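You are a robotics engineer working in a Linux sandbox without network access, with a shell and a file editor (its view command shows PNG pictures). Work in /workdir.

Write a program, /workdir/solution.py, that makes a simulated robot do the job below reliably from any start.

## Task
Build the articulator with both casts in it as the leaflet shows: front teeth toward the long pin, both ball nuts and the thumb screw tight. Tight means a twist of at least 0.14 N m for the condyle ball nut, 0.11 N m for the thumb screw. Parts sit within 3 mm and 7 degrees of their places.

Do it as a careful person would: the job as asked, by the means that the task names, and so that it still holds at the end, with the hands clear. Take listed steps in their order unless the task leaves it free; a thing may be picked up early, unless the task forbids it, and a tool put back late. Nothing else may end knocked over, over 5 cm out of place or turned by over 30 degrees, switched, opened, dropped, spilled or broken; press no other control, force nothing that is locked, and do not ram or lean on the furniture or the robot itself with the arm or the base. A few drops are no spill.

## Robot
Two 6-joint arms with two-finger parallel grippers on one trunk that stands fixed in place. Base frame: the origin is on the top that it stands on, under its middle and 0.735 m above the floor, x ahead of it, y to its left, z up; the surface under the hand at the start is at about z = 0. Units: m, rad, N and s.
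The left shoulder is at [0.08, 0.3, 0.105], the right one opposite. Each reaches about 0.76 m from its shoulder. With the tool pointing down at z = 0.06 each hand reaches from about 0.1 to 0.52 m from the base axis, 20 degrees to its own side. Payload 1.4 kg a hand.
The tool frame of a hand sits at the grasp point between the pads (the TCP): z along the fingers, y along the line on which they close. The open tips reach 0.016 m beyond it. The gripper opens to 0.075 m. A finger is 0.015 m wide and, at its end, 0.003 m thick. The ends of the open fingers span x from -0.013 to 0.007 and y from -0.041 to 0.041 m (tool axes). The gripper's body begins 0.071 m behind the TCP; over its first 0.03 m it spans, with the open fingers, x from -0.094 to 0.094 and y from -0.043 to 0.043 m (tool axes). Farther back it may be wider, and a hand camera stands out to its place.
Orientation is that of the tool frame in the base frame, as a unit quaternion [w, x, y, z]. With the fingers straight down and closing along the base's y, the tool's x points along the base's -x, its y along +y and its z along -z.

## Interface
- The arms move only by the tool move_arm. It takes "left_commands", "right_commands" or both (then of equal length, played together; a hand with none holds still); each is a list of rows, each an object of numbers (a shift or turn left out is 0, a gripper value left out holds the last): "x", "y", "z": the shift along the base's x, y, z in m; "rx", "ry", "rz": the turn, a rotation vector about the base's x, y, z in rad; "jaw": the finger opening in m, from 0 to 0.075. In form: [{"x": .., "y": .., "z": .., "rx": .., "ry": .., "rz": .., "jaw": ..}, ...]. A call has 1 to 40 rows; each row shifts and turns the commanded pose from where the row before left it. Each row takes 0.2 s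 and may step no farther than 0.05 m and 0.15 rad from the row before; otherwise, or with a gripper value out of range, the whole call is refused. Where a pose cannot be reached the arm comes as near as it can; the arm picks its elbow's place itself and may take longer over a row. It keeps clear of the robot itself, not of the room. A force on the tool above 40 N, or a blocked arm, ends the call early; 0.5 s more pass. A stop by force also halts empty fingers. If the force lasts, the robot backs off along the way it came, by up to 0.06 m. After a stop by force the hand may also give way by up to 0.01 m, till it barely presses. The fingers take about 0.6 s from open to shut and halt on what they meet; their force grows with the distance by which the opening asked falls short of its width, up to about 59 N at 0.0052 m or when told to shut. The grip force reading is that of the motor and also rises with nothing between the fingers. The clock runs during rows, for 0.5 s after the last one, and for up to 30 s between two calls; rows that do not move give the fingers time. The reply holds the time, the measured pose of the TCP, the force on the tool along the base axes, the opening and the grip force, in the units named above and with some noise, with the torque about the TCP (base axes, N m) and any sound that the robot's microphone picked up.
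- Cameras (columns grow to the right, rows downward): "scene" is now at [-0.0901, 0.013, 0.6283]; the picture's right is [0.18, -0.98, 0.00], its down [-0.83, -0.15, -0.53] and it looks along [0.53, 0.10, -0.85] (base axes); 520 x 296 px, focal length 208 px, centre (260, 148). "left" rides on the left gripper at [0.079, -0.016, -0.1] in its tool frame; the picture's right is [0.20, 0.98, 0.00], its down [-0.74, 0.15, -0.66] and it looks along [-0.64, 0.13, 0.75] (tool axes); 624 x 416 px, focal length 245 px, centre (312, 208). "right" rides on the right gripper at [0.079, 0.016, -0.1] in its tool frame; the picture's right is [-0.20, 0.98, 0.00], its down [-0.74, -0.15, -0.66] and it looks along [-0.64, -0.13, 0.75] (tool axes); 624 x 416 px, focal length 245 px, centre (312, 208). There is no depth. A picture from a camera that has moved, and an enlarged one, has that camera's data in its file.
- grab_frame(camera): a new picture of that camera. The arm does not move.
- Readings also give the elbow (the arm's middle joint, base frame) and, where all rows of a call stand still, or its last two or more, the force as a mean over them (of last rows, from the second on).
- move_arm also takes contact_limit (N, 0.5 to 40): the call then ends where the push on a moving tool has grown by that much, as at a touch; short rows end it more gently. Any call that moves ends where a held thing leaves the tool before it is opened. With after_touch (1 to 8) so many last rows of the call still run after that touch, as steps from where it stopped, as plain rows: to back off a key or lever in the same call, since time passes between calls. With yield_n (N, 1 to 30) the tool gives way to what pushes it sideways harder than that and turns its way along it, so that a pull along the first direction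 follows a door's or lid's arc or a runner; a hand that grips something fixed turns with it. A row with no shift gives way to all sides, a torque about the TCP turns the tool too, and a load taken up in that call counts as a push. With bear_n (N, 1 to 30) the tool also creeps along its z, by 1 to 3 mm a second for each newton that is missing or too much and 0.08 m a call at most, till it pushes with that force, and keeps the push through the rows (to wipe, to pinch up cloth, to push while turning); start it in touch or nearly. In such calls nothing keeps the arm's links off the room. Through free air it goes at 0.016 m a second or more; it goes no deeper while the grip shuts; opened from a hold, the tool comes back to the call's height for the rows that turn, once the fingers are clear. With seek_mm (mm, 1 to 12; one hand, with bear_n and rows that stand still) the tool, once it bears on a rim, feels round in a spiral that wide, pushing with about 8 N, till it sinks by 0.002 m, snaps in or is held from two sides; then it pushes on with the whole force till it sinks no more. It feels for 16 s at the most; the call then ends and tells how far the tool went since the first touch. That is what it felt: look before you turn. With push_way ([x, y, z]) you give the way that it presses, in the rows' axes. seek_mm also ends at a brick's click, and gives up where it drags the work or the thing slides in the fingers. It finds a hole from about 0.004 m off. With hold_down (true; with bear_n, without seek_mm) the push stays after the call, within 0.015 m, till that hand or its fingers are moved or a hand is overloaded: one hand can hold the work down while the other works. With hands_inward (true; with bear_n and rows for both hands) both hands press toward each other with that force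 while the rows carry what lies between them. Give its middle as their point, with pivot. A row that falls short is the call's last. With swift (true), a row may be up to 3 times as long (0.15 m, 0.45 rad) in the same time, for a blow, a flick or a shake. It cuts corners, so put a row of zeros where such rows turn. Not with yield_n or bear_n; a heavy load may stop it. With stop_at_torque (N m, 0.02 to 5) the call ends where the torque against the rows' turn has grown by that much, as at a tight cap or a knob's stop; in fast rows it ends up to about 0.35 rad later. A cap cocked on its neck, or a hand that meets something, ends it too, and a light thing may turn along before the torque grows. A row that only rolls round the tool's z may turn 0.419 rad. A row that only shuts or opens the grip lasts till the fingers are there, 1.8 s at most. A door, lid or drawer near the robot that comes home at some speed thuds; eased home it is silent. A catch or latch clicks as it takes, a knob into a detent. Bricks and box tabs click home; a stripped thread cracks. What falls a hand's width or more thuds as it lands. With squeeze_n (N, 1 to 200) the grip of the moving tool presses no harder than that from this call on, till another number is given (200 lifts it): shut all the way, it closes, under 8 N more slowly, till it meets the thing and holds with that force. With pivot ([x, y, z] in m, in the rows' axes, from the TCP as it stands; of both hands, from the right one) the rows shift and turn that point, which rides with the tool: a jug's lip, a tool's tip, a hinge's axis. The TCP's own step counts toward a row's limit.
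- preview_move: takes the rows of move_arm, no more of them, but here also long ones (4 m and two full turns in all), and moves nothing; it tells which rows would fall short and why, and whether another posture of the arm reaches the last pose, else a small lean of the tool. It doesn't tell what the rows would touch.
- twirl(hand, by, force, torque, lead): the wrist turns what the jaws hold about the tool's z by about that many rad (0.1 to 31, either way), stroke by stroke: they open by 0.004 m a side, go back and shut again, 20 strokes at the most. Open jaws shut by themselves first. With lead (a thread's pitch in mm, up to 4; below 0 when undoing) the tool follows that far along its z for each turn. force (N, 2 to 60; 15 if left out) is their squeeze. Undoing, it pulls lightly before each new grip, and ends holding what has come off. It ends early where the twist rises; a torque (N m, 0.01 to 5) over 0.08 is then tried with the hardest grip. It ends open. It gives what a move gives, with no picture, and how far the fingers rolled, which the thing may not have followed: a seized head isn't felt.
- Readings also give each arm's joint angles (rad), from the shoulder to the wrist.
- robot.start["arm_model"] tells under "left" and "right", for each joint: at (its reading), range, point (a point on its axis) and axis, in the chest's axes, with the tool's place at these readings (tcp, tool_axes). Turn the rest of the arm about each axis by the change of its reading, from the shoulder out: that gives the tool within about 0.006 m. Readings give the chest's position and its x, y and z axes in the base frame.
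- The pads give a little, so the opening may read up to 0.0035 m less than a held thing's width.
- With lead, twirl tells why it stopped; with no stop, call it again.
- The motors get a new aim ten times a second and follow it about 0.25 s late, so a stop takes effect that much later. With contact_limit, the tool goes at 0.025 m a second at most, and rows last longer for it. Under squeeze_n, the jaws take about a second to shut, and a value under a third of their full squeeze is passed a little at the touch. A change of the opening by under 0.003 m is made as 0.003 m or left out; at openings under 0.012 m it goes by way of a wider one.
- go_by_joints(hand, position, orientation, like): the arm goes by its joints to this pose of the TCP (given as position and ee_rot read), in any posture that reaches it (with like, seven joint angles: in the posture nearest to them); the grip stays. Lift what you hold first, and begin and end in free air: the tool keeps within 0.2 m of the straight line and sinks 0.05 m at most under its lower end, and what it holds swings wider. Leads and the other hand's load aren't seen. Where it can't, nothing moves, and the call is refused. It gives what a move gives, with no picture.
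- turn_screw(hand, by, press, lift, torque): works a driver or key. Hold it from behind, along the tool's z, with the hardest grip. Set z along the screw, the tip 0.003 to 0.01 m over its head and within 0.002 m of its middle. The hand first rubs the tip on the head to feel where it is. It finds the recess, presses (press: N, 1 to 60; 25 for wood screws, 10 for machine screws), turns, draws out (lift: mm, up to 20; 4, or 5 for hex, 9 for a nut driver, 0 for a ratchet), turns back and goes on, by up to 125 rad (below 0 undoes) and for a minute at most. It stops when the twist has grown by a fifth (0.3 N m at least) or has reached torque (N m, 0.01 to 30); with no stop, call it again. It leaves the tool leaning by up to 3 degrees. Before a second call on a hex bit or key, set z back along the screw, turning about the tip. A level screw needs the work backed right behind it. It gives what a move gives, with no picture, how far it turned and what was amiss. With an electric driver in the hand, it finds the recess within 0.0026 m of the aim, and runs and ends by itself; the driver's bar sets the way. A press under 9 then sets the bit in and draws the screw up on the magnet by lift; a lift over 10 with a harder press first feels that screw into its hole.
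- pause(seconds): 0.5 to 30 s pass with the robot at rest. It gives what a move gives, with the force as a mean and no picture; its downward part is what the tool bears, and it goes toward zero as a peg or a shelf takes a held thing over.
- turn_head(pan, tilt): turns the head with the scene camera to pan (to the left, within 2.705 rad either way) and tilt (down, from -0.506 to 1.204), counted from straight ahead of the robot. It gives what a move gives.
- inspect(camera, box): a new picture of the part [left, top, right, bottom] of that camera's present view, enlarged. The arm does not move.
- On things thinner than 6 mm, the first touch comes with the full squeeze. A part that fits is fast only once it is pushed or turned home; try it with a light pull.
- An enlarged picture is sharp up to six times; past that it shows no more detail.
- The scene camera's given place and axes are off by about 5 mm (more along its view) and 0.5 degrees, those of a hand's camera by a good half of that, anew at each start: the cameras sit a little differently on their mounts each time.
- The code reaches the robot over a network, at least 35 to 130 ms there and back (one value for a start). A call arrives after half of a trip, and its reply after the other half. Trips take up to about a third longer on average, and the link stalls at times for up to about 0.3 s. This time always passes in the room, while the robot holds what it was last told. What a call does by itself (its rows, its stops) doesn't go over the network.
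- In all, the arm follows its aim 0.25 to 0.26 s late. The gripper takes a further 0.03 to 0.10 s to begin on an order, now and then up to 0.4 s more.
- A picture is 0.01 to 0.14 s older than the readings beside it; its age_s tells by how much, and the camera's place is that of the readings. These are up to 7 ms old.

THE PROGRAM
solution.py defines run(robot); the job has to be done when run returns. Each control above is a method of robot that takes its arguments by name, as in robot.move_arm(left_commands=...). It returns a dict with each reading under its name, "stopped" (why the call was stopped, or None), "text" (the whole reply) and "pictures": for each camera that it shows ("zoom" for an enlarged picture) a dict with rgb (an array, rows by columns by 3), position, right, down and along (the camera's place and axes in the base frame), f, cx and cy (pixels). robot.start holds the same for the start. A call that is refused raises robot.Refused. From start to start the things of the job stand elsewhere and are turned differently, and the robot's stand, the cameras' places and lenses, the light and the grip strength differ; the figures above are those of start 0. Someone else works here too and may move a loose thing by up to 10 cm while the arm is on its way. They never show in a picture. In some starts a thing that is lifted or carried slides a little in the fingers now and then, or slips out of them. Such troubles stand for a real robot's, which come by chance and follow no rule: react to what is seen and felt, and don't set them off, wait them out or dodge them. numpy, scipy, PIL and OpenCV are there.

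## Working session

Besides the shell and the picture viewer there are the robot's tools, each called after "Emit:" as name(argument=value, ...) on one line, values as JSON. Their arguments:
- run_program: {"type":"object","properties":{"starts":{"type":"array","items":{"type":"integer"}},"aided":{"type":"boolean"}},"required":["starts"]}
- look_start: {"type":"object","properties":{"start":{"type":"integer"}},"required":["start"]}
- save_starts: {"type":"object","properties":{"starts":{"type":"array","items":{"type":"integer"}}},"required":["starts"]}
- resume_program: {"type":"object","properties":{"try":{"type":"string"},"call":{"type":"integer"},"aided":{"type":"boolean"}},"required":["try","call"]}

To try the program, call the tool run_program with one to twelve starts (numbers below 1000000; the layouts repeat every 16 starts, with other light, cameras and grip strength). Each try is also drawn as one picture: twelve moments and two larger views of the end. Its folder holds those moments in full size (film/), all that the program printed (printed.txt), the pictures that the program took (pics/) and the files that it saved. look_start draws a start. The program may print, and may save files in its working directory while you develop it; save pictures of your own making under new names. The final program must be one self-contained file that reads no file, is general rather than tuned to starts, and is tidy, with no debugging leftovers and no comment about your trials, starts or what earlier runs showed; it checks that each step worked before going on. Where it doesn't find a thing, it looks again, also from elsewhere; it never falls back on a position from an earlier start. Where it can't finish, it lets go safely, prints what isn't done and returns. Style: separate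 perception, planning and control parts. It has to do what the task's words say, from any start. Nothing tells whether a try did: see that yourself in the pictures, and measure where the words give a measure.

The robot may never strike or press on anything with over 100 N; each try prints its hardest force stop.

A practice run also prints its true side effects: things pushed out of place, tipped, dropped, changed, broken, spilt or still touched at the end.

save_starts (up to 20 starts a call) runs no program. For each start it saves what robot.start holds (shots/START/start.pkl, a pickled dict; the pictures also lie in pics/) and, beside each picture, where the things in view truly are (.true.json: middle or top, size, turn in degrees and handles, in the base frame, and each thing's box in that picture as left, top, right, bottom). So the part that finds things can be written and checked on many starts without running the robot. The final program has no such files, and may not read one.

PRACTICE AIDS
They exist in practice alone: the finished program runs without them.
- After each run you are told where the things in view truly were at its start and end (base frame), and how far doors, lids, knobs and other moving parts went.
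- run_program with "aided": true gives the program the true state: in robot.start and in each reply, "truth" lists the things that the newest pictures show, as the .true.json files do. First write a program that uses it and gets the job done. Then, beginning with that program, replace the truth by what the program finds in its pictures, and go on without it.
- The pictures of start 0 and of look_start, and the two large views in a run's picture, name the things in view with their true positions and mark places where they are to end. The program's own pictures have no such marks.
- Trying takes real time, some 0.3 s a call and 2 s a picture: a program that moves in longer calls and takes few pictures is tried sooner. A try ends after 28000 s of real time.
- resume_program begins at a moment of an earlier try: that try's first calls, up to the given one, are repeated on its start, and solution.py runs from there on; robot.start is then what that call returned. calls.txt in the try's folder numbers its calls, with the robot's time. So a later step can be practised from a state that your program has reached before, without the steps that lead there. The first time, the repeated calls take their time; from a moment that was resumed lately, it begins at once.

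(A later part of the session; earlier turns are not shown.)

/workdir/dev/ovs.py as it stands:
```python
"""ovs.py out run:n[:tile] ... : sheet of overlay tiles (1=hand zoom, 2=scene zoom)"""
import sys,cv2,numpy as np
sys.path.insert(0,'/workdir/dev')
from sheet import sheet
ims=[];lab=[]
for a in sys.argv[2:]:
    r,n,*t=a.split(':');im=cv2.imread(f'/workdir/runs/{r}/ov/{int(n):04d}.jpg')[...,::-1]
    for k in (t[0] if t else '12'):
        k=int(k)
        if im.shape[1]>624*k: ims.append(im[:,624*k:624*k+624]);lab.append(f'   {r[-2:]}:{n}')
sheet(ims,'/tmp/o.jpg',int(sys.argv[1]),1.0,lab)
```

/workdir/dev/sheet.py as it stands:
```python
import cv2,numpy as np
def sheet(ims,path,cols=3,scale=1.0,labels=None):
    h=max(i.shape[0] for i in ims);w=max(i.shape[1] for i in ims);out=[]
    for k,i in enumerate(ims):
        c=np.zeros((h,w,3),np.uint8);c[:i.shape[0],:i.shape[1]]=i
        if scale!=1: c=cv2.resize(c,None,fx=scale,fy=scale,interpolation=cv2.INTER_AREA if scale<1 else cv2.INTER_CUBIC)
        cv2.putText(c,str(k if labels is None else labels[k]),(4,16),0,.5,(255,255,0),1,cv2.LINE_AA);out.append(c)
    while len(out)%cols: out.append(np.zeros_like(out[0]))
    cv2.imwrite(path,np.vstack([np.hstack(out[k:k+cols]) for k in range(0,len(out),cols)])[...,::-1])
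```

```bash
cd /workdir; s(){ sed -n "/^$2 /,/^$3 /p" runs/022_start$1/log.txt | cut -d' ' -f1,3- | sed 's/  */ /g' | cut -c1-140; echo; }; s 52 985 1123 | grep -v "m r=10"
```

```text
985 look r 2 0.85 [.0 -.0 .5] base [-1.5 1.5 .0]
985 confirm thumb screw 0.80/180
990 look r 2 0.83 [.9 -.4 .1] base [-1.7 1.5 .0]
990 confirm thumb screw 0.75/179
991 m squeeze=40.0 r=2 [1.7 -.9 .2 -.1 -.2 -.2] F [-1 -2 4] T -0.01 w 23.4 37 
992 m r=5 [-7.0 -7.5 -14.5 -2.2 2.5 .2] F [-3 -2 -2] T -0.06 w 23.4 38 
994 catch_up thumb screw [3.1 1.9 -10.4 .2 2.4 .4]
994 look r 2 0.89 [-1.3 .8 -.9] load 0.78/122 mv 0.5,0.8 base [-1.2 1.3 .1]
995 m r=32 [-5.3 -7.0 -10.1 -2.2 1.6 .3] F [0 0 1] T 0.01 w 23.4 37 
998 look r 3 0.91 [7.6 -.9 3.2] load 0.70/192 mv 2.3,4.3 base [-1.2 .7 .2]
999 m r=11 [-2.8 .4 -2.3 .1 .5 -.2] F [-0 0 -1] T -0.02 w 23.4 38 
1004 look r 3 0.88 [-1.1 -.0 -.2] load 0.71/184 mv 1.2,0.6 base [-1.4 .8 .2]
1009 look r 3 0.89 [-.5 .3 -.1] load 0.70/177 mv 0.8,0.2 base [-1.6 .8 .2]
1013 look r 3 0.90 [-.2 .2 -.1] load 0.67/175 mv 0.5,0.9 base [-1.6 .8 .2]
1018 look r 3 0.88 [-.3 .2 -.1] load 0.71/180 mv 0.8,0.3 base [-1.6 1.0 .3]
1019 m r=12 [1.9 -.4 1.4 .1 -.4 -.0] F [1 -0 0] T -0.02 w 23.4 37 
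1022 look r 3 0.87 [-.2 .6 .1] load 0.72/173 mv 1.2,2.1 base [-1.7 1.0 .3]
1023 m r=14 [-.1 2.3 8.8 2.1 .1 -.5] F [-1 -1 2] T 0.02 w 23.4 38 
1026 look r 3 0.85 [-.1 -1.0 .4] load 0.71/174 mv 0.8,1.1 base [-1.7 1.2 .3]
1027 m r=23 [.5 2.3 11.3 2.1 .4 -.6] F [-0 -1 4] T -0.02 w 23.4 38 
1030 look r 3 0.81 [-.6 -.3 -.0] load 0.64/184 mv 0.7,1.0 base [-1.6 1.4 .3]
1031 m r=11 [-.4 .3 .5 .2 .0 -.2] F [-0 -0 -1] T -0.02 w 23.4 37 
1034 look r 3 0.87 [.1 .5 -.1] load 0.65/187 mv 0.4,0.5 base [-1.5 1.6 .4]
1039 look r 3 0.85 [.3 .2 .2] load 0.66/193 mv 0.7,1.0 base [-1.5 1.7 .4]
1043 look r 3 0.86 [.1 -.2 -.2] load 0.66/197 mv 0.4,0.7 base [-1.5 1.7 .4]
1044 m r=12 [.7 1.3 5.7 1.3 -.2 -.3] F [-2 0 2] T 0.01 w 23.4 37 
1047 look r 3 0.80 [.1 -.3 .1] load 0.63/199 mv 1.1,1.5 base [-1.6 1.8 .4]
1048 m r=3 [-1.0 .1 -1.2 .1 .4 .0] F [-0 0 -1] T 0.02 w 23.4 38 
1053 look r 3 0.84 [-.3 .7 -.3] load 0.62/204 mv 0.8,1.3 {'thumb screw': (0.62, 204)} base [-1.6 1.9 .4]
1059 look r 3 0.83 [.5 -.2 .1] load 0.64/206 mv 0.4,0.9 base [-1.6 1.8 .4]
1063 look r 3 0.83 [-.2 .2 .1] load 0.62/207 mv 0.2,0.2 {'thumb screw': (0.62, 207)} base [-1.7 1.9 .4]
1064 m r=12 [1.4 .4 9.9 1.5 .5 -.7] F [2 -2 6] T 0.04 w 23.6 38 
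1067 look r 3 0.82 [-.5 -.6 .1] load 0.61/214 mv 0.1,0.3 {'thumb screw': (0.61, 214)} base [-1.7 1.8 .4]
1068 m r=22 [1.1 .2 10.2 1.3 1.0 -.9] F [-1 -3 7] T -0.11 w 23.6 37 
1071 look r 3 0.83 [.0 -.3 -.1] load 0.61/209 mv 0.2,0.3 {'thumb screw': (0.61, 209)} base [-1.8 1.8 .4]
1072 m r=4 [.0 .0 -2.9 .1 .5 .1] F [-1 0 -1] T 0.02 w 23.4 37 
1073 m r=11 [1.0 -.4 1.8 .3 .3 -.3] F [0 -1 1] T -0.03 w 23.4 38 
1078 look r 3 0.84 [.6 .2 .4] load 0.62/209 mv 0.3,0.5 base [-1.7 1.8 .4]
1079 m r=13 [1.4 .2 10.2 1.5 .5 -.9] F [-2 -4 8] T -0.03 w 23.4 37 
1082 look r 3 0.85 [-.2 -.2 .1] load 0.62/211 mv 0.4,0.6 {'thumb screw': (0.62, 211)} base [-1.7 1.8 .4]
1083 m r=22 [2.0 -.1 10.7 1.4 1.0 -1.2] F [-0 -3 8] T 0.0 w 23.4 37 
1086 look r 3 0.82 [-.1 -.0 .3] load 0.61/214 mv 0.7,0.6 {'thumb screw': (0.61, 214)} base [-1.7 1.8 .4]
1087 m r=4 [.1 .1 -4.7 .2 .1 .1] F [0 -1 1] T -0.03 w 23.4 38 
1088 m r=11 [.5 .2 3.6 .5 .2 -.4] F [-2 -1 5] T -0.01 w 23.4 37 
1093 look r 3 0.85 [-.2 .2 .3] load 0.62/217 mv 1.0,1.4 base [-1.7 1.8 .4]
1098 catch_up thumb screw [-12.9 -2.4 18.3 .1 -3.9 -2.1]
1099 look r 3 0.80 [.2 .3 1.7] load 0.70/160 mv 4.3,0.9 base [-1.7 1.6 .4]
1100 m r=12 [-5.4 3.7 -17.5 -1.2 -1.1 2.2] F [-0 -1 3] T -0.03 w 23.4 37 
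1101 m r=12 [1.0 -3.4 -10.4 -1.8 -1.7 1.0] F [0 0 -1] T 0.0 w 23.4 38 
1102 m r=11 [1.1 -.3 -.4 -.2 .3 -.3] F [1 -0 -1] T 0.0 w 23.4 37 
1105 look r 3 0.88 [.1 .3 -2.0] load 0.60/224 mv 1.2,1.8 {'thumb screw': (0.6, 224)} base [-1.7 1.9 .4]
1109 look r 3 0.90 [-.2 -.3 -.6] load 0.62/225 mv 1.5,0.6 base [-1.7 1.9 .4]
1110 m r=12 [-1.0 -.3 -.1 .0 -.0 .0] F [-1 0 -0] T -0.02 w 23.4 37 
1113 look r 3 0.86 [.7 -.3 .7] load 0.60/219 mv 1.9,1.0 {'thumb screw': (0.6, 219)} base [-1.8 2.3 .4]
1114 m r=11 [-.7 -.5 .5 .0 -.3 -.0] F [-0 0 0] T 0.0 w 23.4 37 
1117 look r 3 0.87 [-.2 .5 -.1] load 0.62/211 mv 1.2,0.3 {'thumb screw': (0.62, 211)} base [-1.7 2.2 .4]
1118 m r=1 [.2 -.2 .1 .0 -.2 -.1] F [0 1 1] T -0.03 w 23.4 37 
1119 m r=2 [.2 -.2 .1 .0 -.2 -.1] F [1 -0 -0] T 0.03 w 33.5 0 
1120 m r=3 [-1.3 .6 -1.6 .0 .3 .1] F [0 0 -1] T -0.03 w 33.5 0 
1122 catch_up thumb screw [2.2 6.9 -1.9 8.9 2.0 10.3]
1123 look r 3 0.85 [.0 .5 .5] base [-1.6 2.0 .4]
```

```bash
cd /workdir; s(){ awk -v a=$2 -v b=$3 '$1>=a && $1<=b' runs/022_start$1/log.txt | cut -d' ' -f1,3- | sed 's/  */ /g' | cut -c1-130; echo; }; s 54 198 216; s 57 157 172; s 59 49 70; s 59 863 882
```

```text
199 look l 2 0.96 [-.2 .5 -.0] 
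199 confirm cross bar 0.99/496
200 m l=10 [.0 .7 -.7 -.0 .0 .2] F [-0 -0 -0] T 0.04 w 37.8 0 
202 look l 2 0.96 [-.1 -.5 -.4] 
202 confirm cross bar 0.99/497
203 m squeeze=40.0 l=2 [.0 .1 -.3 -.0 .0 .1] F [-1 -0 -0] T -0.03 w 23.4 36 
204 m l=5 [-1.5 -.8 -1.0 -.0 .2 .0] F [-0 1 -2] T -0.02 w 0.0 40 stopped in row 5 (left hand): the held thing left the tool; the c
204 !! Trying again: the cross bar slipped out of the fingers.
204 == checkpoint recover 
205 m l=2 [.0 .0 -.1 -.0 .0 .0] F [0 0 0] T 0.0 w 10.1 0 
206 m l=2 [.0 .1 .0 -.0 .0 .0] F [-1 0 0] T -0.01 w 10.1 0 
207 m r=2 [-.5 .3 -.6 .1 .1 .0] F [2 -1 3] T -0.02 w 74.9 0 
208 m l=14 [.1 1.4 -2.0 .0 .2 .8] F [-0 -1 -1] T 0.01 w 74.9 0 
209 look l 1 0.90 [-.0 1.4 -.2] 
210 search cross bar 37 24 True [394 430 16] 1s
210 == checkpoint pick cross bar
210 grasp left tilt 10 heading 98 width 24/38 0s
211 m l=14 [1.0 -2.0 3.6 -.1 -.2 -.8] F [4 2 1] T -0.03 w 37.1 0 
213 look l 2 0.95 [.2 -.8 .6] 
213 confirm cross bar 0.99/477
214 m l=3 [.6 -1.1 1.4 .2 -.2 -.5] F [-0 0 2] T -0.01 w 37.1 0 
215 m l=11 [-.4 -.1 -1.2 .0 .0 -.1] F [0 0 -0] T 0.01 w 37.1 0 

157 look l 2 0.93 [-.9 1.8 -.6] base [-.2 -1.4 .1]
157 confirm cross bar 0.97/413
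158 m l=10 [-.9 .7 -1.0 .2 .2 .1] F [0 -0 -1] T 0.01 w 37.8 0 
159 m l=10 [.2 -.5 .3 -.2 .2 -.0] F [-3 1 -0] T 0.02 w 37.8 0 
161 look l 2 0.93 [-.1 .4 -.1] base [-.1 -1.5 .1]
161 confirm cross bar 0.97/411
162 m squeeze=40.0 l=2 [-.0 .0 .2 -.1 .1 -.0] F [-2 0 -0] T 0.03 w 23.5 39 
163 m l=5 [1.0 -.7 -1.7 .1 .1 .0] F [0 0 0] T -0.03 w 0.0 0 stopped in row 5 (left hand): the held thing left the tool; the comman
163 !! Trying again: the cross bar slipped out of the fingers.
163 == checkpoint recover 
164 m l=2 [.0 .0 .1 .0 -.0 .0] F [0 0 -0] T 0.01 w 0.0 0 
165 m r=2 [-.2 .1 .1 .0 -.0 .0] F [-0 -0 -1] T -0.02 w 75.0 0 
166 m l=15 [.8 -.6 -1.9 .1 .2 .3] F [4 -1 1] T 0.02 w 74.6 0 
167 look l 1 0.86 [.3 -1.3 .7] base [-.1 -1.5 .1]
168 search cross bar 35 24 True [487 339 15] 1s
168 == checkpoint pick cross bar
168 grasp left tilt 35 heading 80 width 24/38 0s
169 m l=15 [-1.6 .1 5.1 -.2 -.3 -.5] F [-1 0 1] T -0.03 w 37.6 0 
171 look l 2 0.96 [-.7 .7 .1] base [-.6 -1.8 .2]
171 confirm cross bar 0.99/447
172 m l=4 [.6 .5 2.1 -.1 -.5 .1] F [-0 0 1] T 0.02 w 37.6 0 

50 look l 2 0.91 [.1 .1 .0] 
50 confirm pillar 0.88/297
51 m squeeze=40.0 l=2 [-.3 -.1 -.4 -.1 -.1 -.0] F [-1 -0 0] T 0.0 w 19.0 35 
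52 m l=5 [-.5 -.3 -3.4 -.2 .4 .2] F [0 -0 -1] T -0.01 w 19.0 35 
54 look l 2 0.94 [-.3 -.4 -.2] load 0.87/199 mv 0.1,0.3 
54 == checkpoint place pillar
55 m l=25 [-175.2 347.2 2.2 .6 .7 70.7] F [-2 -0 -0] T 0.03 w 0.0 18 stopped in row 7 (left hand): the held thing left the tool; t
55 !! Trying again: the pillar slipped out of the fingers.
55 == checkpoint recover 
56 m l=2 [-.3 -.1 .0 -.0 -.0 .1] F [0 1 0] T -0.03 w 9.9 0 
57 m l=2 [.0 .0 .0 -.0 -.0 .0] F [-0 0 -0] T -0.01 w 9.9 0 
58 m r=2 [.4 .4 -.2 -.0 .0 .1] F [1 -2 0] T 0.01 w 75.0 0 
59 m l=6 [1.1 1.9 .0 .4 -.4 .4] F [1 1 0] T 0.01 w 75.0 0 
60 look l 1 0.93 [-1.0 .1 .3] 
63 search pillar 44 1 False 1s
64 search pillar 44 30 True [237 513 18] 2s
64 == checkpoint pick pillar
64 grasp left tilt 15 heading 97 width 20/34 1s
65 m l=13 [-.1 -2.4 2.3 -.2 -.0 -.7] F [-0 -1 1] T -0.02 w 34.2 0 
67 look l 2 0.84 [.1 -.9 1.3] 
67 confirm pillar 0.85/285
68 m l=3 [-.3 .3 .4 -.1 .1 -.2] F [2 2 2] T -0.05 w 34.2 0 
69 m l=13 [-1.7 -.1 -1.8 -.1 .4 .3] F [-1 -1 -0] T 0.03 w 34.2 0 
70 m l=10 [.7 -.5 -.3 .1 -.0 -.1] F [-0 -1 -0] T 0.03 w 34.2 0 

864 look l 2 0.95 [-.0 -.4 .0] base [-1.6 5.1 -2.7]
864 confirm lower cast 0.93/497
865 m squeeze=40.0 l=2 [.2 -.4 -.1 -.0 .0 -.1] F [-1 0 -0] T -0.01 w 58.6 35 
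866 m l=5 [-1.5 -.4 -5.0 -.0 .7 .0] F [-0 0 -2] T 0.03 w 58.6 36 
868 look l 2 0.95 [.3 -.1 -.2] load 0.92/492 mv 0.1,0.7 base [-1.7 4.5 -2.8]
868 == checkpoint place lower cast
869 m l=14 [12.3 84.4 23.3 1.4 .6 1.6] F [0 -1 -0] T 0.0 w 3.0 0 stopped in row 7 (left hand): the held thing left the tool; the c
869 !! Trying again: the lower cast slipped out of the fingers.
869 == checkpoint recover 
870 m l=2 [.0 .2 .0 -.0 .0 -.0] F [-0 0 0] T 0.02 w 0.0 12 
871 m r=2 [-.3 .8 -.2 .0 .2 .1] F [-2 0 -0] T 0.02 w 27.8 0 
872 m l=14 [.8 -.1 -.7 -.1 .6 -.1] F [1 1 -1] T -0.05 w 74.9 0 
873 look l 1 0.92 [.1 .6 .2] base [-3.0 3.9 -2.8]
874 search lower cast 41 32 True [324 289 9] 1s
874 == checkpoint pick lower cast
874 grasp left tilt 25 heading -80 width 59/73 0s
875 m l=16 [-.2 .0 2.7 .3 -.5 .1] F [-1 -1 0] T 0.03 w 74.9 0 
877 look l 2 0.93 [.3 -1.7 .6] base [-2.0 3.3 -2.8]
877 confirm lower cast 0.89/474
878 m l=3 [.0 -.1 1.7 .1 -.2 -.3] F [-1 0 0] T 0.03 w 74.9 0 
879 m l=13 [.3 .1 -1.3 -.0 -.1 .0] F [-0 0 0] T 0.02 w 74.9 0 
881 look l 2 0.94 [.8 -.1 .3] base [-1.5 2.8 -2.8]
881 confirm lower cast 0.92/501
882 m l=10 [-.0 1.0 -.6 -.1 -.0 .2] F [-0 0 -0] T 0.02 w 74.9 0 
```

```bash
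cd /workdir; ls runs/022_start52/ov | awk -F. '$1>=960 && $1<=1000' | tr '\n' ' '; python3 dev/ovs.py 3 022_start52:975:1 022_start52:990:1 022_start52:994:1 022_start52:1013:12 022_start52:1067:1
```

```text
0961.jpg 0971.jpg 0975.jpg 0980.jpg 0985.jpg 0990.jpg 0994.jpg 0998.jpg 
```

View /tmp/o.jpg

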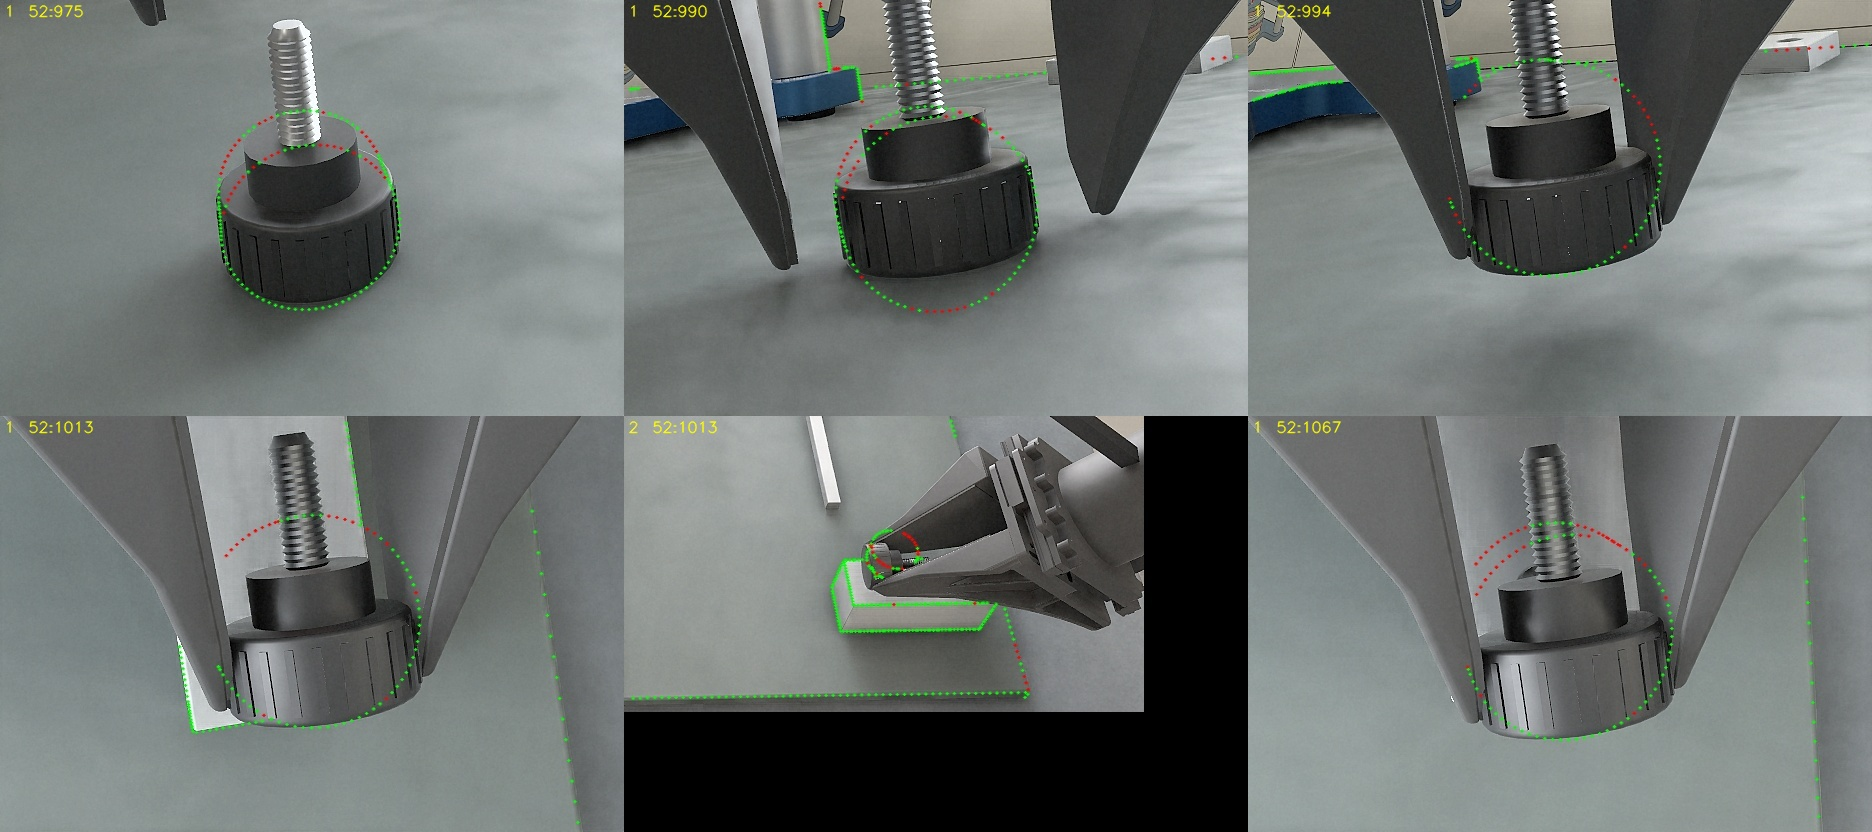

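```bash
cd /workdir/dev/src; cat d_tracker.py f_search.py
```

```text
# =============================================================================================
# Perception
# =============================================================================================

class Body:
    """A rigid thing with an uncertain pose in its parent's frame (the robot's base if none).

    The covariance is that of a twist along the body's own axes.
    """

    def __init__(self, name, shape=None, local=None, cov=None, parent=None):
        self.name, self.shape, self.parent = name, shape, parent
        self.local = np.eye(4) if local is None else local
        self.cov = cov

    @property
    def T(self):
        return self.local if self.parent is None else self.parent.T @ self.local

    @property
    def position(self):
        return self.T[:3, 3]

    def lineage(self):
        return [self] + (self.parent.lineage() if self.parent else [])

    def attach(self, parent):
        T = self.T
        self.parent = parent
        self.local = T if parent is None else inverse(parent.T) @ T


class Camera(Body):
    """A body whose axes are a picture's right, down and along.  Its housing hides nothing."""

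    def __init__(self, local, cov, parent, housing=()):
        super().__init__("camera", None, local, cov, parent)
        self.housing = housing


def ramp(x, low, high):
    return np.clip((x - low) / (high - low), 0, 1)


class View:
    """One picture, and the camera that took it."""

    def __init__(self, picture, camera):
        self.camera = camera
        self.f = picture["f"]
        self.centre = np.array([picture["cx"], picture["cy"]]) - 0.5
        self.rgb = np.ascontiguousarray(picture["rgb"][..., :3])
        self.size = np.array(self.rgb.shape[1::-1])
        smooth = cv2.GaussianBlur(self.rgb.astype(np.float32), (0, 0), 0.8)
        red, green, blue = cv2.split(np.log(smooth + 20))
        chroma = [cv2.GaussianBlur(c, (0, 0), 0.8) for c in (red - green, blue - green)]
        self.tones = cv2.merge([0.3 * red + 0.5 * green + 0.2 * blue] + chroma)
        self._maps = {}

    def project(self, points):
        p = apply(inverse(self.camera.T), points)
        return p[..., :2] / np.maximum(p[..., 2:], 1e-4) * self.f + self.centre, p[..., 2]

    def on_level(self, pixels, z):
        """Where the rays through these pixels meet the level plane at height z."""
        T = self.camera.T
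        flat = (np.atleast_2d(pixels) - self.centre) / self.f
        rays = np.c_[flat, np.ones(len(flat))] @ T[:3, :3].T
        return T[:3, 3] + rays * ((z - T[2, 3]) / rays[:, 2])[:, None]

    def inside(self, pixels, border=0.0):
        return ((pixels >= border) & (pixels <= self.size - 1 - border)).all(-1)

    def colour_map(self, colour):
        """How well each pixel fits a colour, from 0 to 1, after taking out the camera's cast."""
        if colour not in self._maps:
            light, warm, cool = cv2.split(self.tones)
            sample = self.tones[::6, ::6].reshape(-1, 3)
            grey = sample[(np.abs(sample[:, 1:]) < 0.2).all(1)]
            usual = np.median(grey if len(grey) > 50 else sample, axis=0)
            warm = warm - np.clip(usual[1], -0.12, 0.1)
            cool = cool - np.clip(usual[2], -0.1, 0.1)
            light = light - usual[0]
            plain = ramp(np.hypot(warm, cool), 0.3, 0.18)
            rule = {
                "none": lambda: 0 * light,
                "blue": lambda: ramp(cool - warm, 0.25, 0.5),
                "gold": lambda: ramp(-cool, 0.15, 0.3) * ramp(warm, 0.4, 0.3),
                "pink": lambda: ramp(warm, 0.15, 0.3) * ramp(cool, -0.12, -0.03),
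                "orange": lambda: ramp(warm, 0.25, 0.4) * ramp(-cool, 0.1, 0.22),
                "green": lambda: ramp(-warm, 0.07, 0.16) * ramp(cool, 0.08, 0.0),
                "hollow": lambda: ramp(cv2.blur(light, (15, 15)) - light, 0.05, 0.3),
                "dark": lambda: ramp(-light, 0.05, 0.4) * plain,
                "white": lambda: ramp(light, 0.2, 0.5) * plain}
            self._maps[colour] = rule[colour]().astype(np.float32)
        return self._maps[colour]

    def edge_map(self, scale):
        """Edge strength times the cosine and sine of twice its direction, on a coarser grid."""
        if scale not in self._maps:
            tones = self.tones
            if scale > 1:
                tones = cv2.GaussianBlur(tones, (0, 0), 0.45 * scale)[::scale, ::scale]
            gx, gy = (cv2.Sobel(tones, cv2.CV_32F, *d) / 8 for d in ((1, 0), (0, 1)))
            xx, yy, xy = (gx * gx).sum(2), (gy * gy).sum(2), (gx * gy).sum(2)
            strength = np.sqrt(xx + yy) + 1e-9
            field = cv2.merge([xx - yy, 2 * xy]) / (strength * (strength + 0.05))[..., None]
            self._maps[scale] = cv2.GaussianBlur(field, (0, 0), 0.8)
        return self._maps[scale]


def hidden(eye, points, bodies, owner=None, solid=None):
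    """Which of the points cannot be seen from the eye, since one of the bodies is in the way."""
    out = np.zeros(len(points), bool)
    way = unit(eye - points)
    ends = points + 1.6 * MM * way
    for body in bodies:
        back = inverse(body.T)
        start, stop, ray = apply(back, eye), apply(back, ends), way @ back[:3, :3].T
        grow = -0.3 * MM if body is owner else 0.6 * MM
        for planes, middle, radius, own in body.shape.blocks:
            along = ray @ (middle - start)
            near = ((middle - start) ** 2).sum() - along ** 2 < (radius + grow) ** 2
            if body is owner:
                near &= solid != own
            near = np.flatnonzero(near & ~out)
            a = planes[:, :3] @ start + planes[:, 3] - grow
            if not len(near) or a.max() < 0:
                continue
            b = stop[near] @ planes[:, :3].T + planes[:, 3] - grow
            with np.errstate(divide="ignore", invalid="ignore"):
                cut = a / (a - b)
            enter = np.where(a > 0, np.where(b > 0, 2.0, cut), 0.0).max(1)
            leave = np.where((a <= 0) & (b > 0), cut, 1.0).min(1)
            out[near[enter < leave]] = True
    return out


class Trace:
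    """The edge points of one body that one view should show, and what was found near them."""

    PIXELS_APART = 3.0
    MOST = 320
    CANDIDATES = 3

    def __init__(self, view, body, screens, border=3.0):
        self.view, self.body = view, body
        shape, T = body.shape, body.T
        eye = view.camera.position
        sight = unit(apply(inverse(T), eye) - shape.points)
        facing1, facing2 = (shape.normal1 * sight).sum(1), (shape.normal2 * sight).sum(1)
        outline = (facing1 > 0) != (facing2 > 0)
        index = np.flatnonzero(outline | (shape.crease & (facing1 > 0.1) & (facing2 > 0.1)))
        points = apply(T, shape.points[index])
        pixels, depth = view.project(points)
        keep = view.inside(pixels, border) & (depth > 0.02)
        index, points, pixels, depth = index[keep], points[keep], pixels[keep], depth[keep]
        tangent = shape.tangent[index] @ T[:3, :3].T
        along = (view.project(points + MM * tangent)[0] - pixels) / MM
        extent = np.linalg.norm(along, axis=1) * shape.length[index]
        apart = max(self.PIXELS_APART, extent.sum() / self.MOST)
        pick = np.flatnonzero(np.diff(np.floor(np.r_[0, np.cumsum(extent)] / apart)) > 0)
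        self.in_frame = len(pick)
        screens = [b for b in screens if b not in view.camera.housing] if len(pick) else []
        pick = pick[~hidden(eye, points[pick], screens, body, shape.solid[index[pick]])]
        self.index, self.pixels, self.depth = index[pick], pixels[pick], depth[pick]
        self.extent = np.maximum(extent[pick], apart)
        self.outline = outline[self.index]
        # The normal in the picture points out of the body, or off the upper of two faces.
        normal = unit(along[pick])[:, ::-1] * [1, -1]
        n1, n2 = shape.normal1[self.index], shape.normal2[self.index]
        down = np.cross(shape.tangent[self.index], n1)
        down *= np.sign((down * n2).sum(1))[:, None]
        outward = np.where(self.outline[:, None], n1 + n2, down) @ T[:3, :3].T
        side = view.project(points[pick] + 0.2 * MM * outward)[0] - self.pixels
        self.normal = normal * np.where((normal * side).sum(1) < 0, -1, 1)[:, None]
        self.per_mm = view.f * MM / np.maximum(self.depth, 1e-3)

    def __len__(self):
        return len(self.index)

    def search(self, reach):
        """Finds the clearest edges within so many pixels across each expected one."""
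        reach = int(math.ceil(reach)) + 2
        across = np.arange(-reach, reach + 0.1, 0.5)
        tangent = self.normal[:, ::-1] * [1, -1]
        grid = self.pixels[:, None] + across[None, :, None] * self.normal[:, None]
        rows = []
        for aside in (-1.6, 0.0, 1.6):
            at = (grid + aside * tangent[:, None]).astype(np.float32)
            rows.append(cv2.remap(self.view.tones, at, None, cv2.INTER_CUBIC,
                                  borderMode=cv2.BORDER_REPLICATE))
        tones = sum(rows) / 3
        linear = np.exp(tones[..., :1] + np.concatenate([0 * tones[..., :1], tones[..., 1:]], 2))
        slope = (linear[:, 4:] - linear[:, :-4]) / 2
        level = cv2.blur(linear, (13, 1))[:, 2:-2]
        change = slope / level
        change[..., 1:] -= change[..., :1]
        strength = np.linalg.norm(change, axis=2)
        sharp = strength * level[..., 0]
        left, mid, right = sharp[:, :-2], sharp[:, 1:-1], sharp[:, 2:]
        peak = np.where((mid > left) & (mid >= right), strength[:, 1:-1], 0)
        # A top face is lit better than the side under it or the hole in it.
        brighter = change[:, 1:-1, 0] > 0
        shaded = self.body.shape.shaded[self.index] & ~self.outline
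        peak = np.where(brighter & shaded[:, None], 0.3 * peak, peak)
        best = np.argsort(-peak, axis=1)[:, :self.CANDIDATES]
        left, mid, right, peak = (np.take_along_axis(a, best, 1) for a in (left, mid, right, peak))
        fine = 0.5 * (left - right) / np.minimum(left - 2 * mid + right, -1e-9)
        self.offsets = across[3:-3][best] + 0.5 * np.clip(fine, -1, 1)
        self.clarity = ramp(peak, 0.012, 0.05) * ramp(peak / (peak[:, :1] + 1e-9), 0.08, 0.5)

    def residuals(self, width):
        """Distance in pixels to the likeliest edge found, and the trust in it."""
        pixels = self.view.project(apply(self.body.T, self.body.shape.points[self.index]))[0]
        away = self.offsets - ((pixels - self.pixels) * self.normal).sum(1)[:, None]
        likely = self.clarity * np.exp(-0.5 * (away / np.reshape(width, (-1, 1))) ** 2)
        total = likely.sum(1)
        return (likely * away).sum(1) / (total + 1e-9), total / (total + 0.15)

    def tolerance(self):
        return np.hypot(0.7, 0.3 * self.per_mm)

    def support(self):
        """How well each point lies on an edge of the picture, from 0 to 1."""
        return np.minimum(1.0, self.residuals(self.tolerance())[1] / 0.8)

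    def colour_fit(self):
        """Points just inside the outline, and the colours that they should have."""
        colour = self.body.shape.colour[self.index]
        inset = np.clip(1.5 * self.per_mm, 1.5, 6)[:, None] * self.normal
        inset[colour == COLOURS.index("hollow")] *= -1.5
        return self.pixels - inset, self.pixels + inset, colour

    def hue(self):
        """For each point of a coloured solid, how well the picture shows that colour there."""
        inner, _, colour = self.colour_fit()
        last = COLOURS.index("dark" if stands(self.body.T) else "hollow")
        x, y = np.clip(np.round(inner).astype(int), 0, self.view.size - 1).T
        return np.array([self.view.colour_map(COLOURS[c])[row, column]
                         for c, row, column in zip(colour, y, x) if 0 < c < last])

    def shift_scores(self, reach, scale):
        """How well the whole trace fits at each shift within reach: the scores and the shifts."""
        n = int(math.ceil(reach / scale))
        pick = slice(None, None, max(1, len(self) // 100))
        span = np.arange(-n, n + 1)

        def windows(image, pixels):
            x, y = np.round(pixels / scale).astype(int).T
            rows = np.clip(y[:, None] + span, 0, image.shape[0] - 1)
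            columns = np.clip(x[:, None] + span, 0, image.shape[1] - 1)
            return image[rows[:, :, None], columns[:, None, :]]

        nx, ny = self.normal[pick].T
        double = np.c_[nx * nx - ny * ny, 2 * nx * ny].astype(np.float32)
        score = np.einsum("pijk,pk->ij", windows(self.view.edge_map(scale), self.pixels[pick]), double)
        inner, outer, colour = (a[pick] for a in self.colour_fit())
        score /= len(nx)
        colours = np.unique(colour[colour > 0])
        for c in colours:
            image = self.view.colour_map(COLOURS[c])[::scale, ::scale]
            own = colour == c
            fit = windows(image, inner[own]).sum(0)
            fit -= 0.7 * windows(image, outer[own & self.outline[pick]]).sum(0)
            score += 0.3 * fit / (max(3, own.sum()) * len(colours))
        return score, np.stack(np.meshgrid(span, span), -1) * scale


class Fit:
    """Brings the poses of the free bodies, cameras among them, into accord with some views."""

    def __init__(self, views, targets, screens, free):
        self.views, self.targets, self.screens = views, targets, screens
        self.free = list(dict.fromkeys(free))
        self.prior = [(b.local.copy(), np.linalg.inv(b.cov)) for b in self.free]
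        self.cov = np.zeros((6 * len(self.free),) * 2)
        for k, body in enumerate(self.free):
            self.cov[6 * k:6 * k + 6, 6 * k:6 * k + 6] = body.cov
        self.traces, self.fitted = [], []

    def trace_all(self):
        traces = [Trace(v, b, self.screens) for v in self.views for b in self.targets]
        self.traces = [t for t in traces if len(t) >= 6]

    def jacobian(self, view, body, points, directions):
        """How far the points go along these directions in the picture, per twist of each body."""
        T = view.camera.T
        p = apply(inverse(T), points)
        depthwise = -(directions * p[:, :2]).sum(1) / p[:, 2]
        pull = (np.c_[directions, depthwise] * (view.f / p[:, 2:])) @ T[:3, :3].T
        J = np.zeros((len(points), len(self.cov)))
        for sign, lineage in ((1, body.lineage()), (-1, view.camera.lineage())):
            for link in lineage:
                if link in self.free:
                    L = link.T
                    force = pull @ L[:3, :3]
                    k = 6 * self.free.index(link)
                    J[:, k:k + 6] += sign * np.c_[force, np.cross(apply(inverse(L), points), force)]
        return J

    def solve(self, equations):
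        """One Gauss-Newton step for (jacobian, residual, weight) triples and the priors."""
        H, g = np.zeros_like(self.cov), np.zeros(len(self.cov))
        for k, (body, (local, information)) in enumerate(zip(self.free, self.prior)):
            H[6 * k:6 * k + 6, 6 * k:6 * k + 6] = information
            g[6 * k:6 * k + 6] = -information @ twist_of(inverse(local) @ body.local)
        for J, residual, weight in equations:
            H += J.T @ (J * weight[:, None])
            g += J.T @ (residual * weight)
        self.cov = np.linalg.inv(H)
        for body, twist in zip(self.free, (self.cov @ g).reshape(-1, 6)):
            body.local = body.local @ step(twist)

    def middle_of(self, trace):
        point = trace.body.shape.points[trace.index].mean(0)
        J = self.jacobian(trace.view, trace.body, apply(trace.body.T, [point, point]), np.eye(2))
        return point, J

    def coarse(self):
        """Slides each body's whole trace over its picture, the clearest first, and follows it."""
        self.trace_all()
        found = []
        for trace in self.traces:
            point, J = self.middle_of(trace)
            doubt = J @ self.cov @ J.T + 4 * np.eye(2)
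            reach = min(3.5 * math.sqrt(np.linalg.eigvalsh(doubt)[1]), 130)
            if len(trace) >= 15 and reach > 7:
                scale = 1 if reach <= 12 else 2 if reach <= 30 else 4
                pixel = trace.view.project(apply(trace.body.T, point))[0]
                found.append((trace, point, pixel, *trace.shift_scores(reach, scale)))
        taken = []
        while found:
            options = []
            for trace, point, pixel, score, shifts in found:
                J = self.middle_of(trace)[1]
                now = trace.view.project(apply(trace.body.T, point))[0] - pixel
                doubt = J @ self.cov @ J.T + (9 + trace.per_mm.mean() ** 2) * np.eye(2)
                away = shifts - now
                odds = np.einsum("ijk,kl,ijl->ij", away, np.linalg.inv(doubt), away)
                merit = score * math.sqrt(min(len(trace), 150)) - 0.12 * odds
                best = np.unravel_index(np.argmax(merit), merit.shape)
                options.append((merit[best], shifts[best]))
            k = int(np.argmax([o[0] for o in options]))
            if options[k][0] < 1.0:
                break
            trace, point, pixel = found.pop(k)[:3]
            taken.append((trace, point, pixel + options[k][1]))
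            for _ in range(2):
                self.solve([(self.middle_of(t)[1], goal - t.view.project(apply(t.body.T, p))[0],
                             np.full(2, 1 / (4 + t.per_mm.mean() ** 2))) for t, p, goal in taken])

    def equations(self, trace, width):
        body, tolerance = trace.body, np.maximum(width, trace.tolerance())
        residual, trust = trace.residuals(tolerance)
        J = self.jacobian(trace.view, body, apply(body.T, body.shape.points[trace.index]),
                          trace.normal)
        if body in self.free:
            # A match that is coarser than what is known of a body may not move it.
            own = J[:, 6 * self.free.index(body):][:, :6]
            own *= 2 * math.sqrt(((own @ body.cov) * own).sum(1).max()) > tolerance.mean()
        # Neighbouring points err alike: a stretch of some millimetres counts as one measurement.
        share = np.minimum(1.0, trace.extent / np.maximum(4 * trace.per_mm, 8))
        variance = 0.3 ** 2 + (0.15 * trace.per_mm) ** 2 + (0.3 * width) ** 2
        return J, residual, trust * share * body.shape.weight[trace.index] / variance

    def fine(self):
        """Follows ever nearer edges; in a view that was fitted before, only the nearest."""
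        for reach, widths in ((9, (5, 3.5, 2.5)), (5, (2.5, 1.5, 1)), (3, (1, 0, 0))):
            self.trace_all()
            for trace in self.traces:
                trace.search(3 if trace.view in self.fitted else reach)
            for width in widths:
                self.solve([self.equations(t, min(width, 1) if t.view in self.fitted else width)
                            for t in self.traces])
        self.fitted = list(self.views)
        return self

    def run(self):
        self.coarse()
        self.coarse()
        return self.fine()

    def support(self, body):
        """The share of the body's expected edge points that were found, and their number."""
        values = [t.support() for t in self.traces if t.body is body]
        values = np.concatenate(values) if values else np.zeros(0)
        return (float(values.mean()) if len(values) else 0.0), len(values)

    def evidence(self, body):
        """The support for a body's pose, where a crease that doesn't show tells little against it."""
        found, expected = 0.0, 5.0
        for trace in (t for t in self.traces if t.body is body):
            support = trace.support()
            weight = body.shape.weight[trace.index] * np.where(trace.outline, 1, 0.3 + 0.7 * support)
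            found, expected = found + weight @ support, expected + weight.sum()
        return found / expected

    def agreement(self, body):
        """The support for a body, lowered where the pictures lack its colour, and the count."""
        share, count = self.support(body)
        hue = np.concatenate([t.hue() for t in self.traces if t.body is body] + [[]])
        return share * (ramp(hue.mean(), -0.3, 0.5) if len(hue) > 4 else 1.0), count

    def cov_of(self, body):
        k = 6 * self.free.index(body)
        return self.cov[k:k + 6, k:k + 6]

    def before(self, body):
        return self.prior[self.free.index(body)][0]

    def restart(self, body):
        """Takes a body's present pose and covariance as what was known beforehand."""
        self.prior[self.free.index(body)] = (body.local.copy(), np.linalg.inv(body.cov))

    def undo(self):
        for body, (local, _) in zip(self.free, self.prior):
            body.local = local.copy()


def resting(shift, turn, height=0.2, lean=0.1):
    """The covariance of a thing that stands on a level top."""
    return spread(np.array([shift, shift, height]), np.array([lean, lean, turn]))


def grid(frame, xs, ys, spacing):
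    """Points of a level grid between two bounds each way, along the axes of a frame."""
    axes = [np.linspace(a, b, 1 + round((b - a) / spacing)) for a, b in (xs, ys)]
    return apply(frame, [(x, y, 0) for x in axes[0] for y in axes[1]])


def stitched(whole, tiles):
    """One picture from enlarged parts of a whole one, with the exposure of that."""
    height, width = whole["rgb"].shape[:2]
    zoom = tiles[0]["f"] / whole["f"]
    centres = np.array([[t["cx"], t["cy"]] for t in tiles])
    centre = centres.max(0)
    corners = np.round(centre - centres).astype(int)
    rgb = np.zeros((corners[:, 1].max() + height, corners[:, 0].max() + width, 3), np.uint8)
    for tile, (x, y) in zip(tiles, corners):
        small = cv2.resize(tile["rgb"][..., :3], None, fx=1 / zoom, fy=1 / zoom,
                           interpolation=cv2.INTER_AREA)
        left, top = round(whole["cx"] - tile["cx"] / zoom), round(whole["cy"] - tile["cy"] / zoom)
        same = whole["rgb"][top:top + small.shape[0], left:left + small.shape[1], :3]
        gain = np.median((same + 1.0) / (small + 1.0))
        rgb[y:y + height, x:x + width] = np.minimum(tile["rgb"][..., :3] * gain + 0.5, 255)
    return dict(tiles[0], rgb=rgb, cx=centre[0], cy=centre[1])


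class Search:
    """Looks for one body, which may bear riders, all over a region and in several attitudes."""

    SPACING = 45 * MM
    TRIED = 6

    def __init__(self, view, body, colour, others, riders):
        self.view, self.body, self.colour = view, body, colour
        self.others, self.riders = others, riders
        self.robot = [b for b in others if b.cov is None and b not in view.camera.housing]

    def has_colour(self, point, reach):
        (pixel,), _ = self.view.project([point])
        left, top = np.maximum(pixel - reach, 0).astype(int)
        right, bottom = np.maximum(pixel + reach, 0).astype(int)
        patch = self.view.colour_map(self.colour)[top:bottom, left:right]
        return (patch > 0.6).sum() > (0.2 * reach) ** 2

    def guesses(self, places, attitudes):
        """(score, pose) of the best match near each place, for each attitude."""
        view, body = self.view, self.body
        for place in places:
            level = place[2] + apply(attitudes[0], body.shape.middle)[2]
            middle = np.r_[place[:2], level]
            (pixel,), (depth,) = view.project([middle])
            per_metre = view.f / max(depth, 0.02)
            reach = 0.6 * self.SPACING * per_metre
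            if depth < 0.05 or not view.inside(pixel, -reach):
                continue
            if hidden(view.camera.position, middle[None], self.robot)[0]:
                continue
            if self.colour and not self.has_colour(middle, reach + body.shape.radius * per_metre / 3):
                continue
            scale = int(np.clip(round(body.shape.radius * per_metre / 16), 2, 5))
            for attitude in attitudes:
                body.local = shifted(attitude, middle - apply(attitude, body.shape.middle))
                trace = Trace(view, body, [])
                if len(trace) < 15:
                    continue
                score, shifts = trace.shift_scores(reach, scale)
                for _ in range(2):
                    best = np.unravel_index(np.argmax(score), score.shape)
                    way = view.on_level(pixel + shifts[best], level)[0] - middle
                    yield score[best] * math.sqrt(min(1.0, len(trace) / 30)), shifted(body.local, way)
                    score[np.linalg.norm(shifts - shifts[best], axis=2) < 8 * MM * per_metre] = -1

    def is_taken(self, T):
        middle = apply(T, self.body.shape.middle)
        return any(b.shape.distance(apply(inverse(b.T), [middle])) < 4 * MM for b in self.others)

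    def run(self, places, attitudes, cov):
        """The (agreement, pose, covariance) found, best first; the body is left as it was."""
        body, before = self.body, (self.body.local, self.body.cov)
        tried, found = [], []
        for _, T in sorted(self.guesses(places, attitudes), key=lambda g: -g[0]):
            if len(tried) == self.TRIED:
                break
            if sum(norm((T - other)[:3, 3]) < 6 * MM for other in tried) > 1 or self.is_taken(T):
                continue
            tried.append(T)
            body.local, body.cov = T, recast(cov, T[:3, :3])
            whole = [body] + self.riders
            fit = Fit([self.view], whole, self.others + whole, [body]).run()
            share, count = fit.agreement(body)
            if not self.riders:
                share *= ramp(count / max(1, sum(t.in_frame for t in fit.traces)), 0.1, 0.55)
            astray = np.linalg.norm((places - apply(body.T, body.shape.middle))[:, :2], axis=1).min()
            if count >= 20 and astray < self.SPACING and not self.is_taken(body.T):
                found.append((share, body.local, fit.cov_of(body)))
        body.local, body.cov = before
        return sorted(found, key=lambda f: -f[0])
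```

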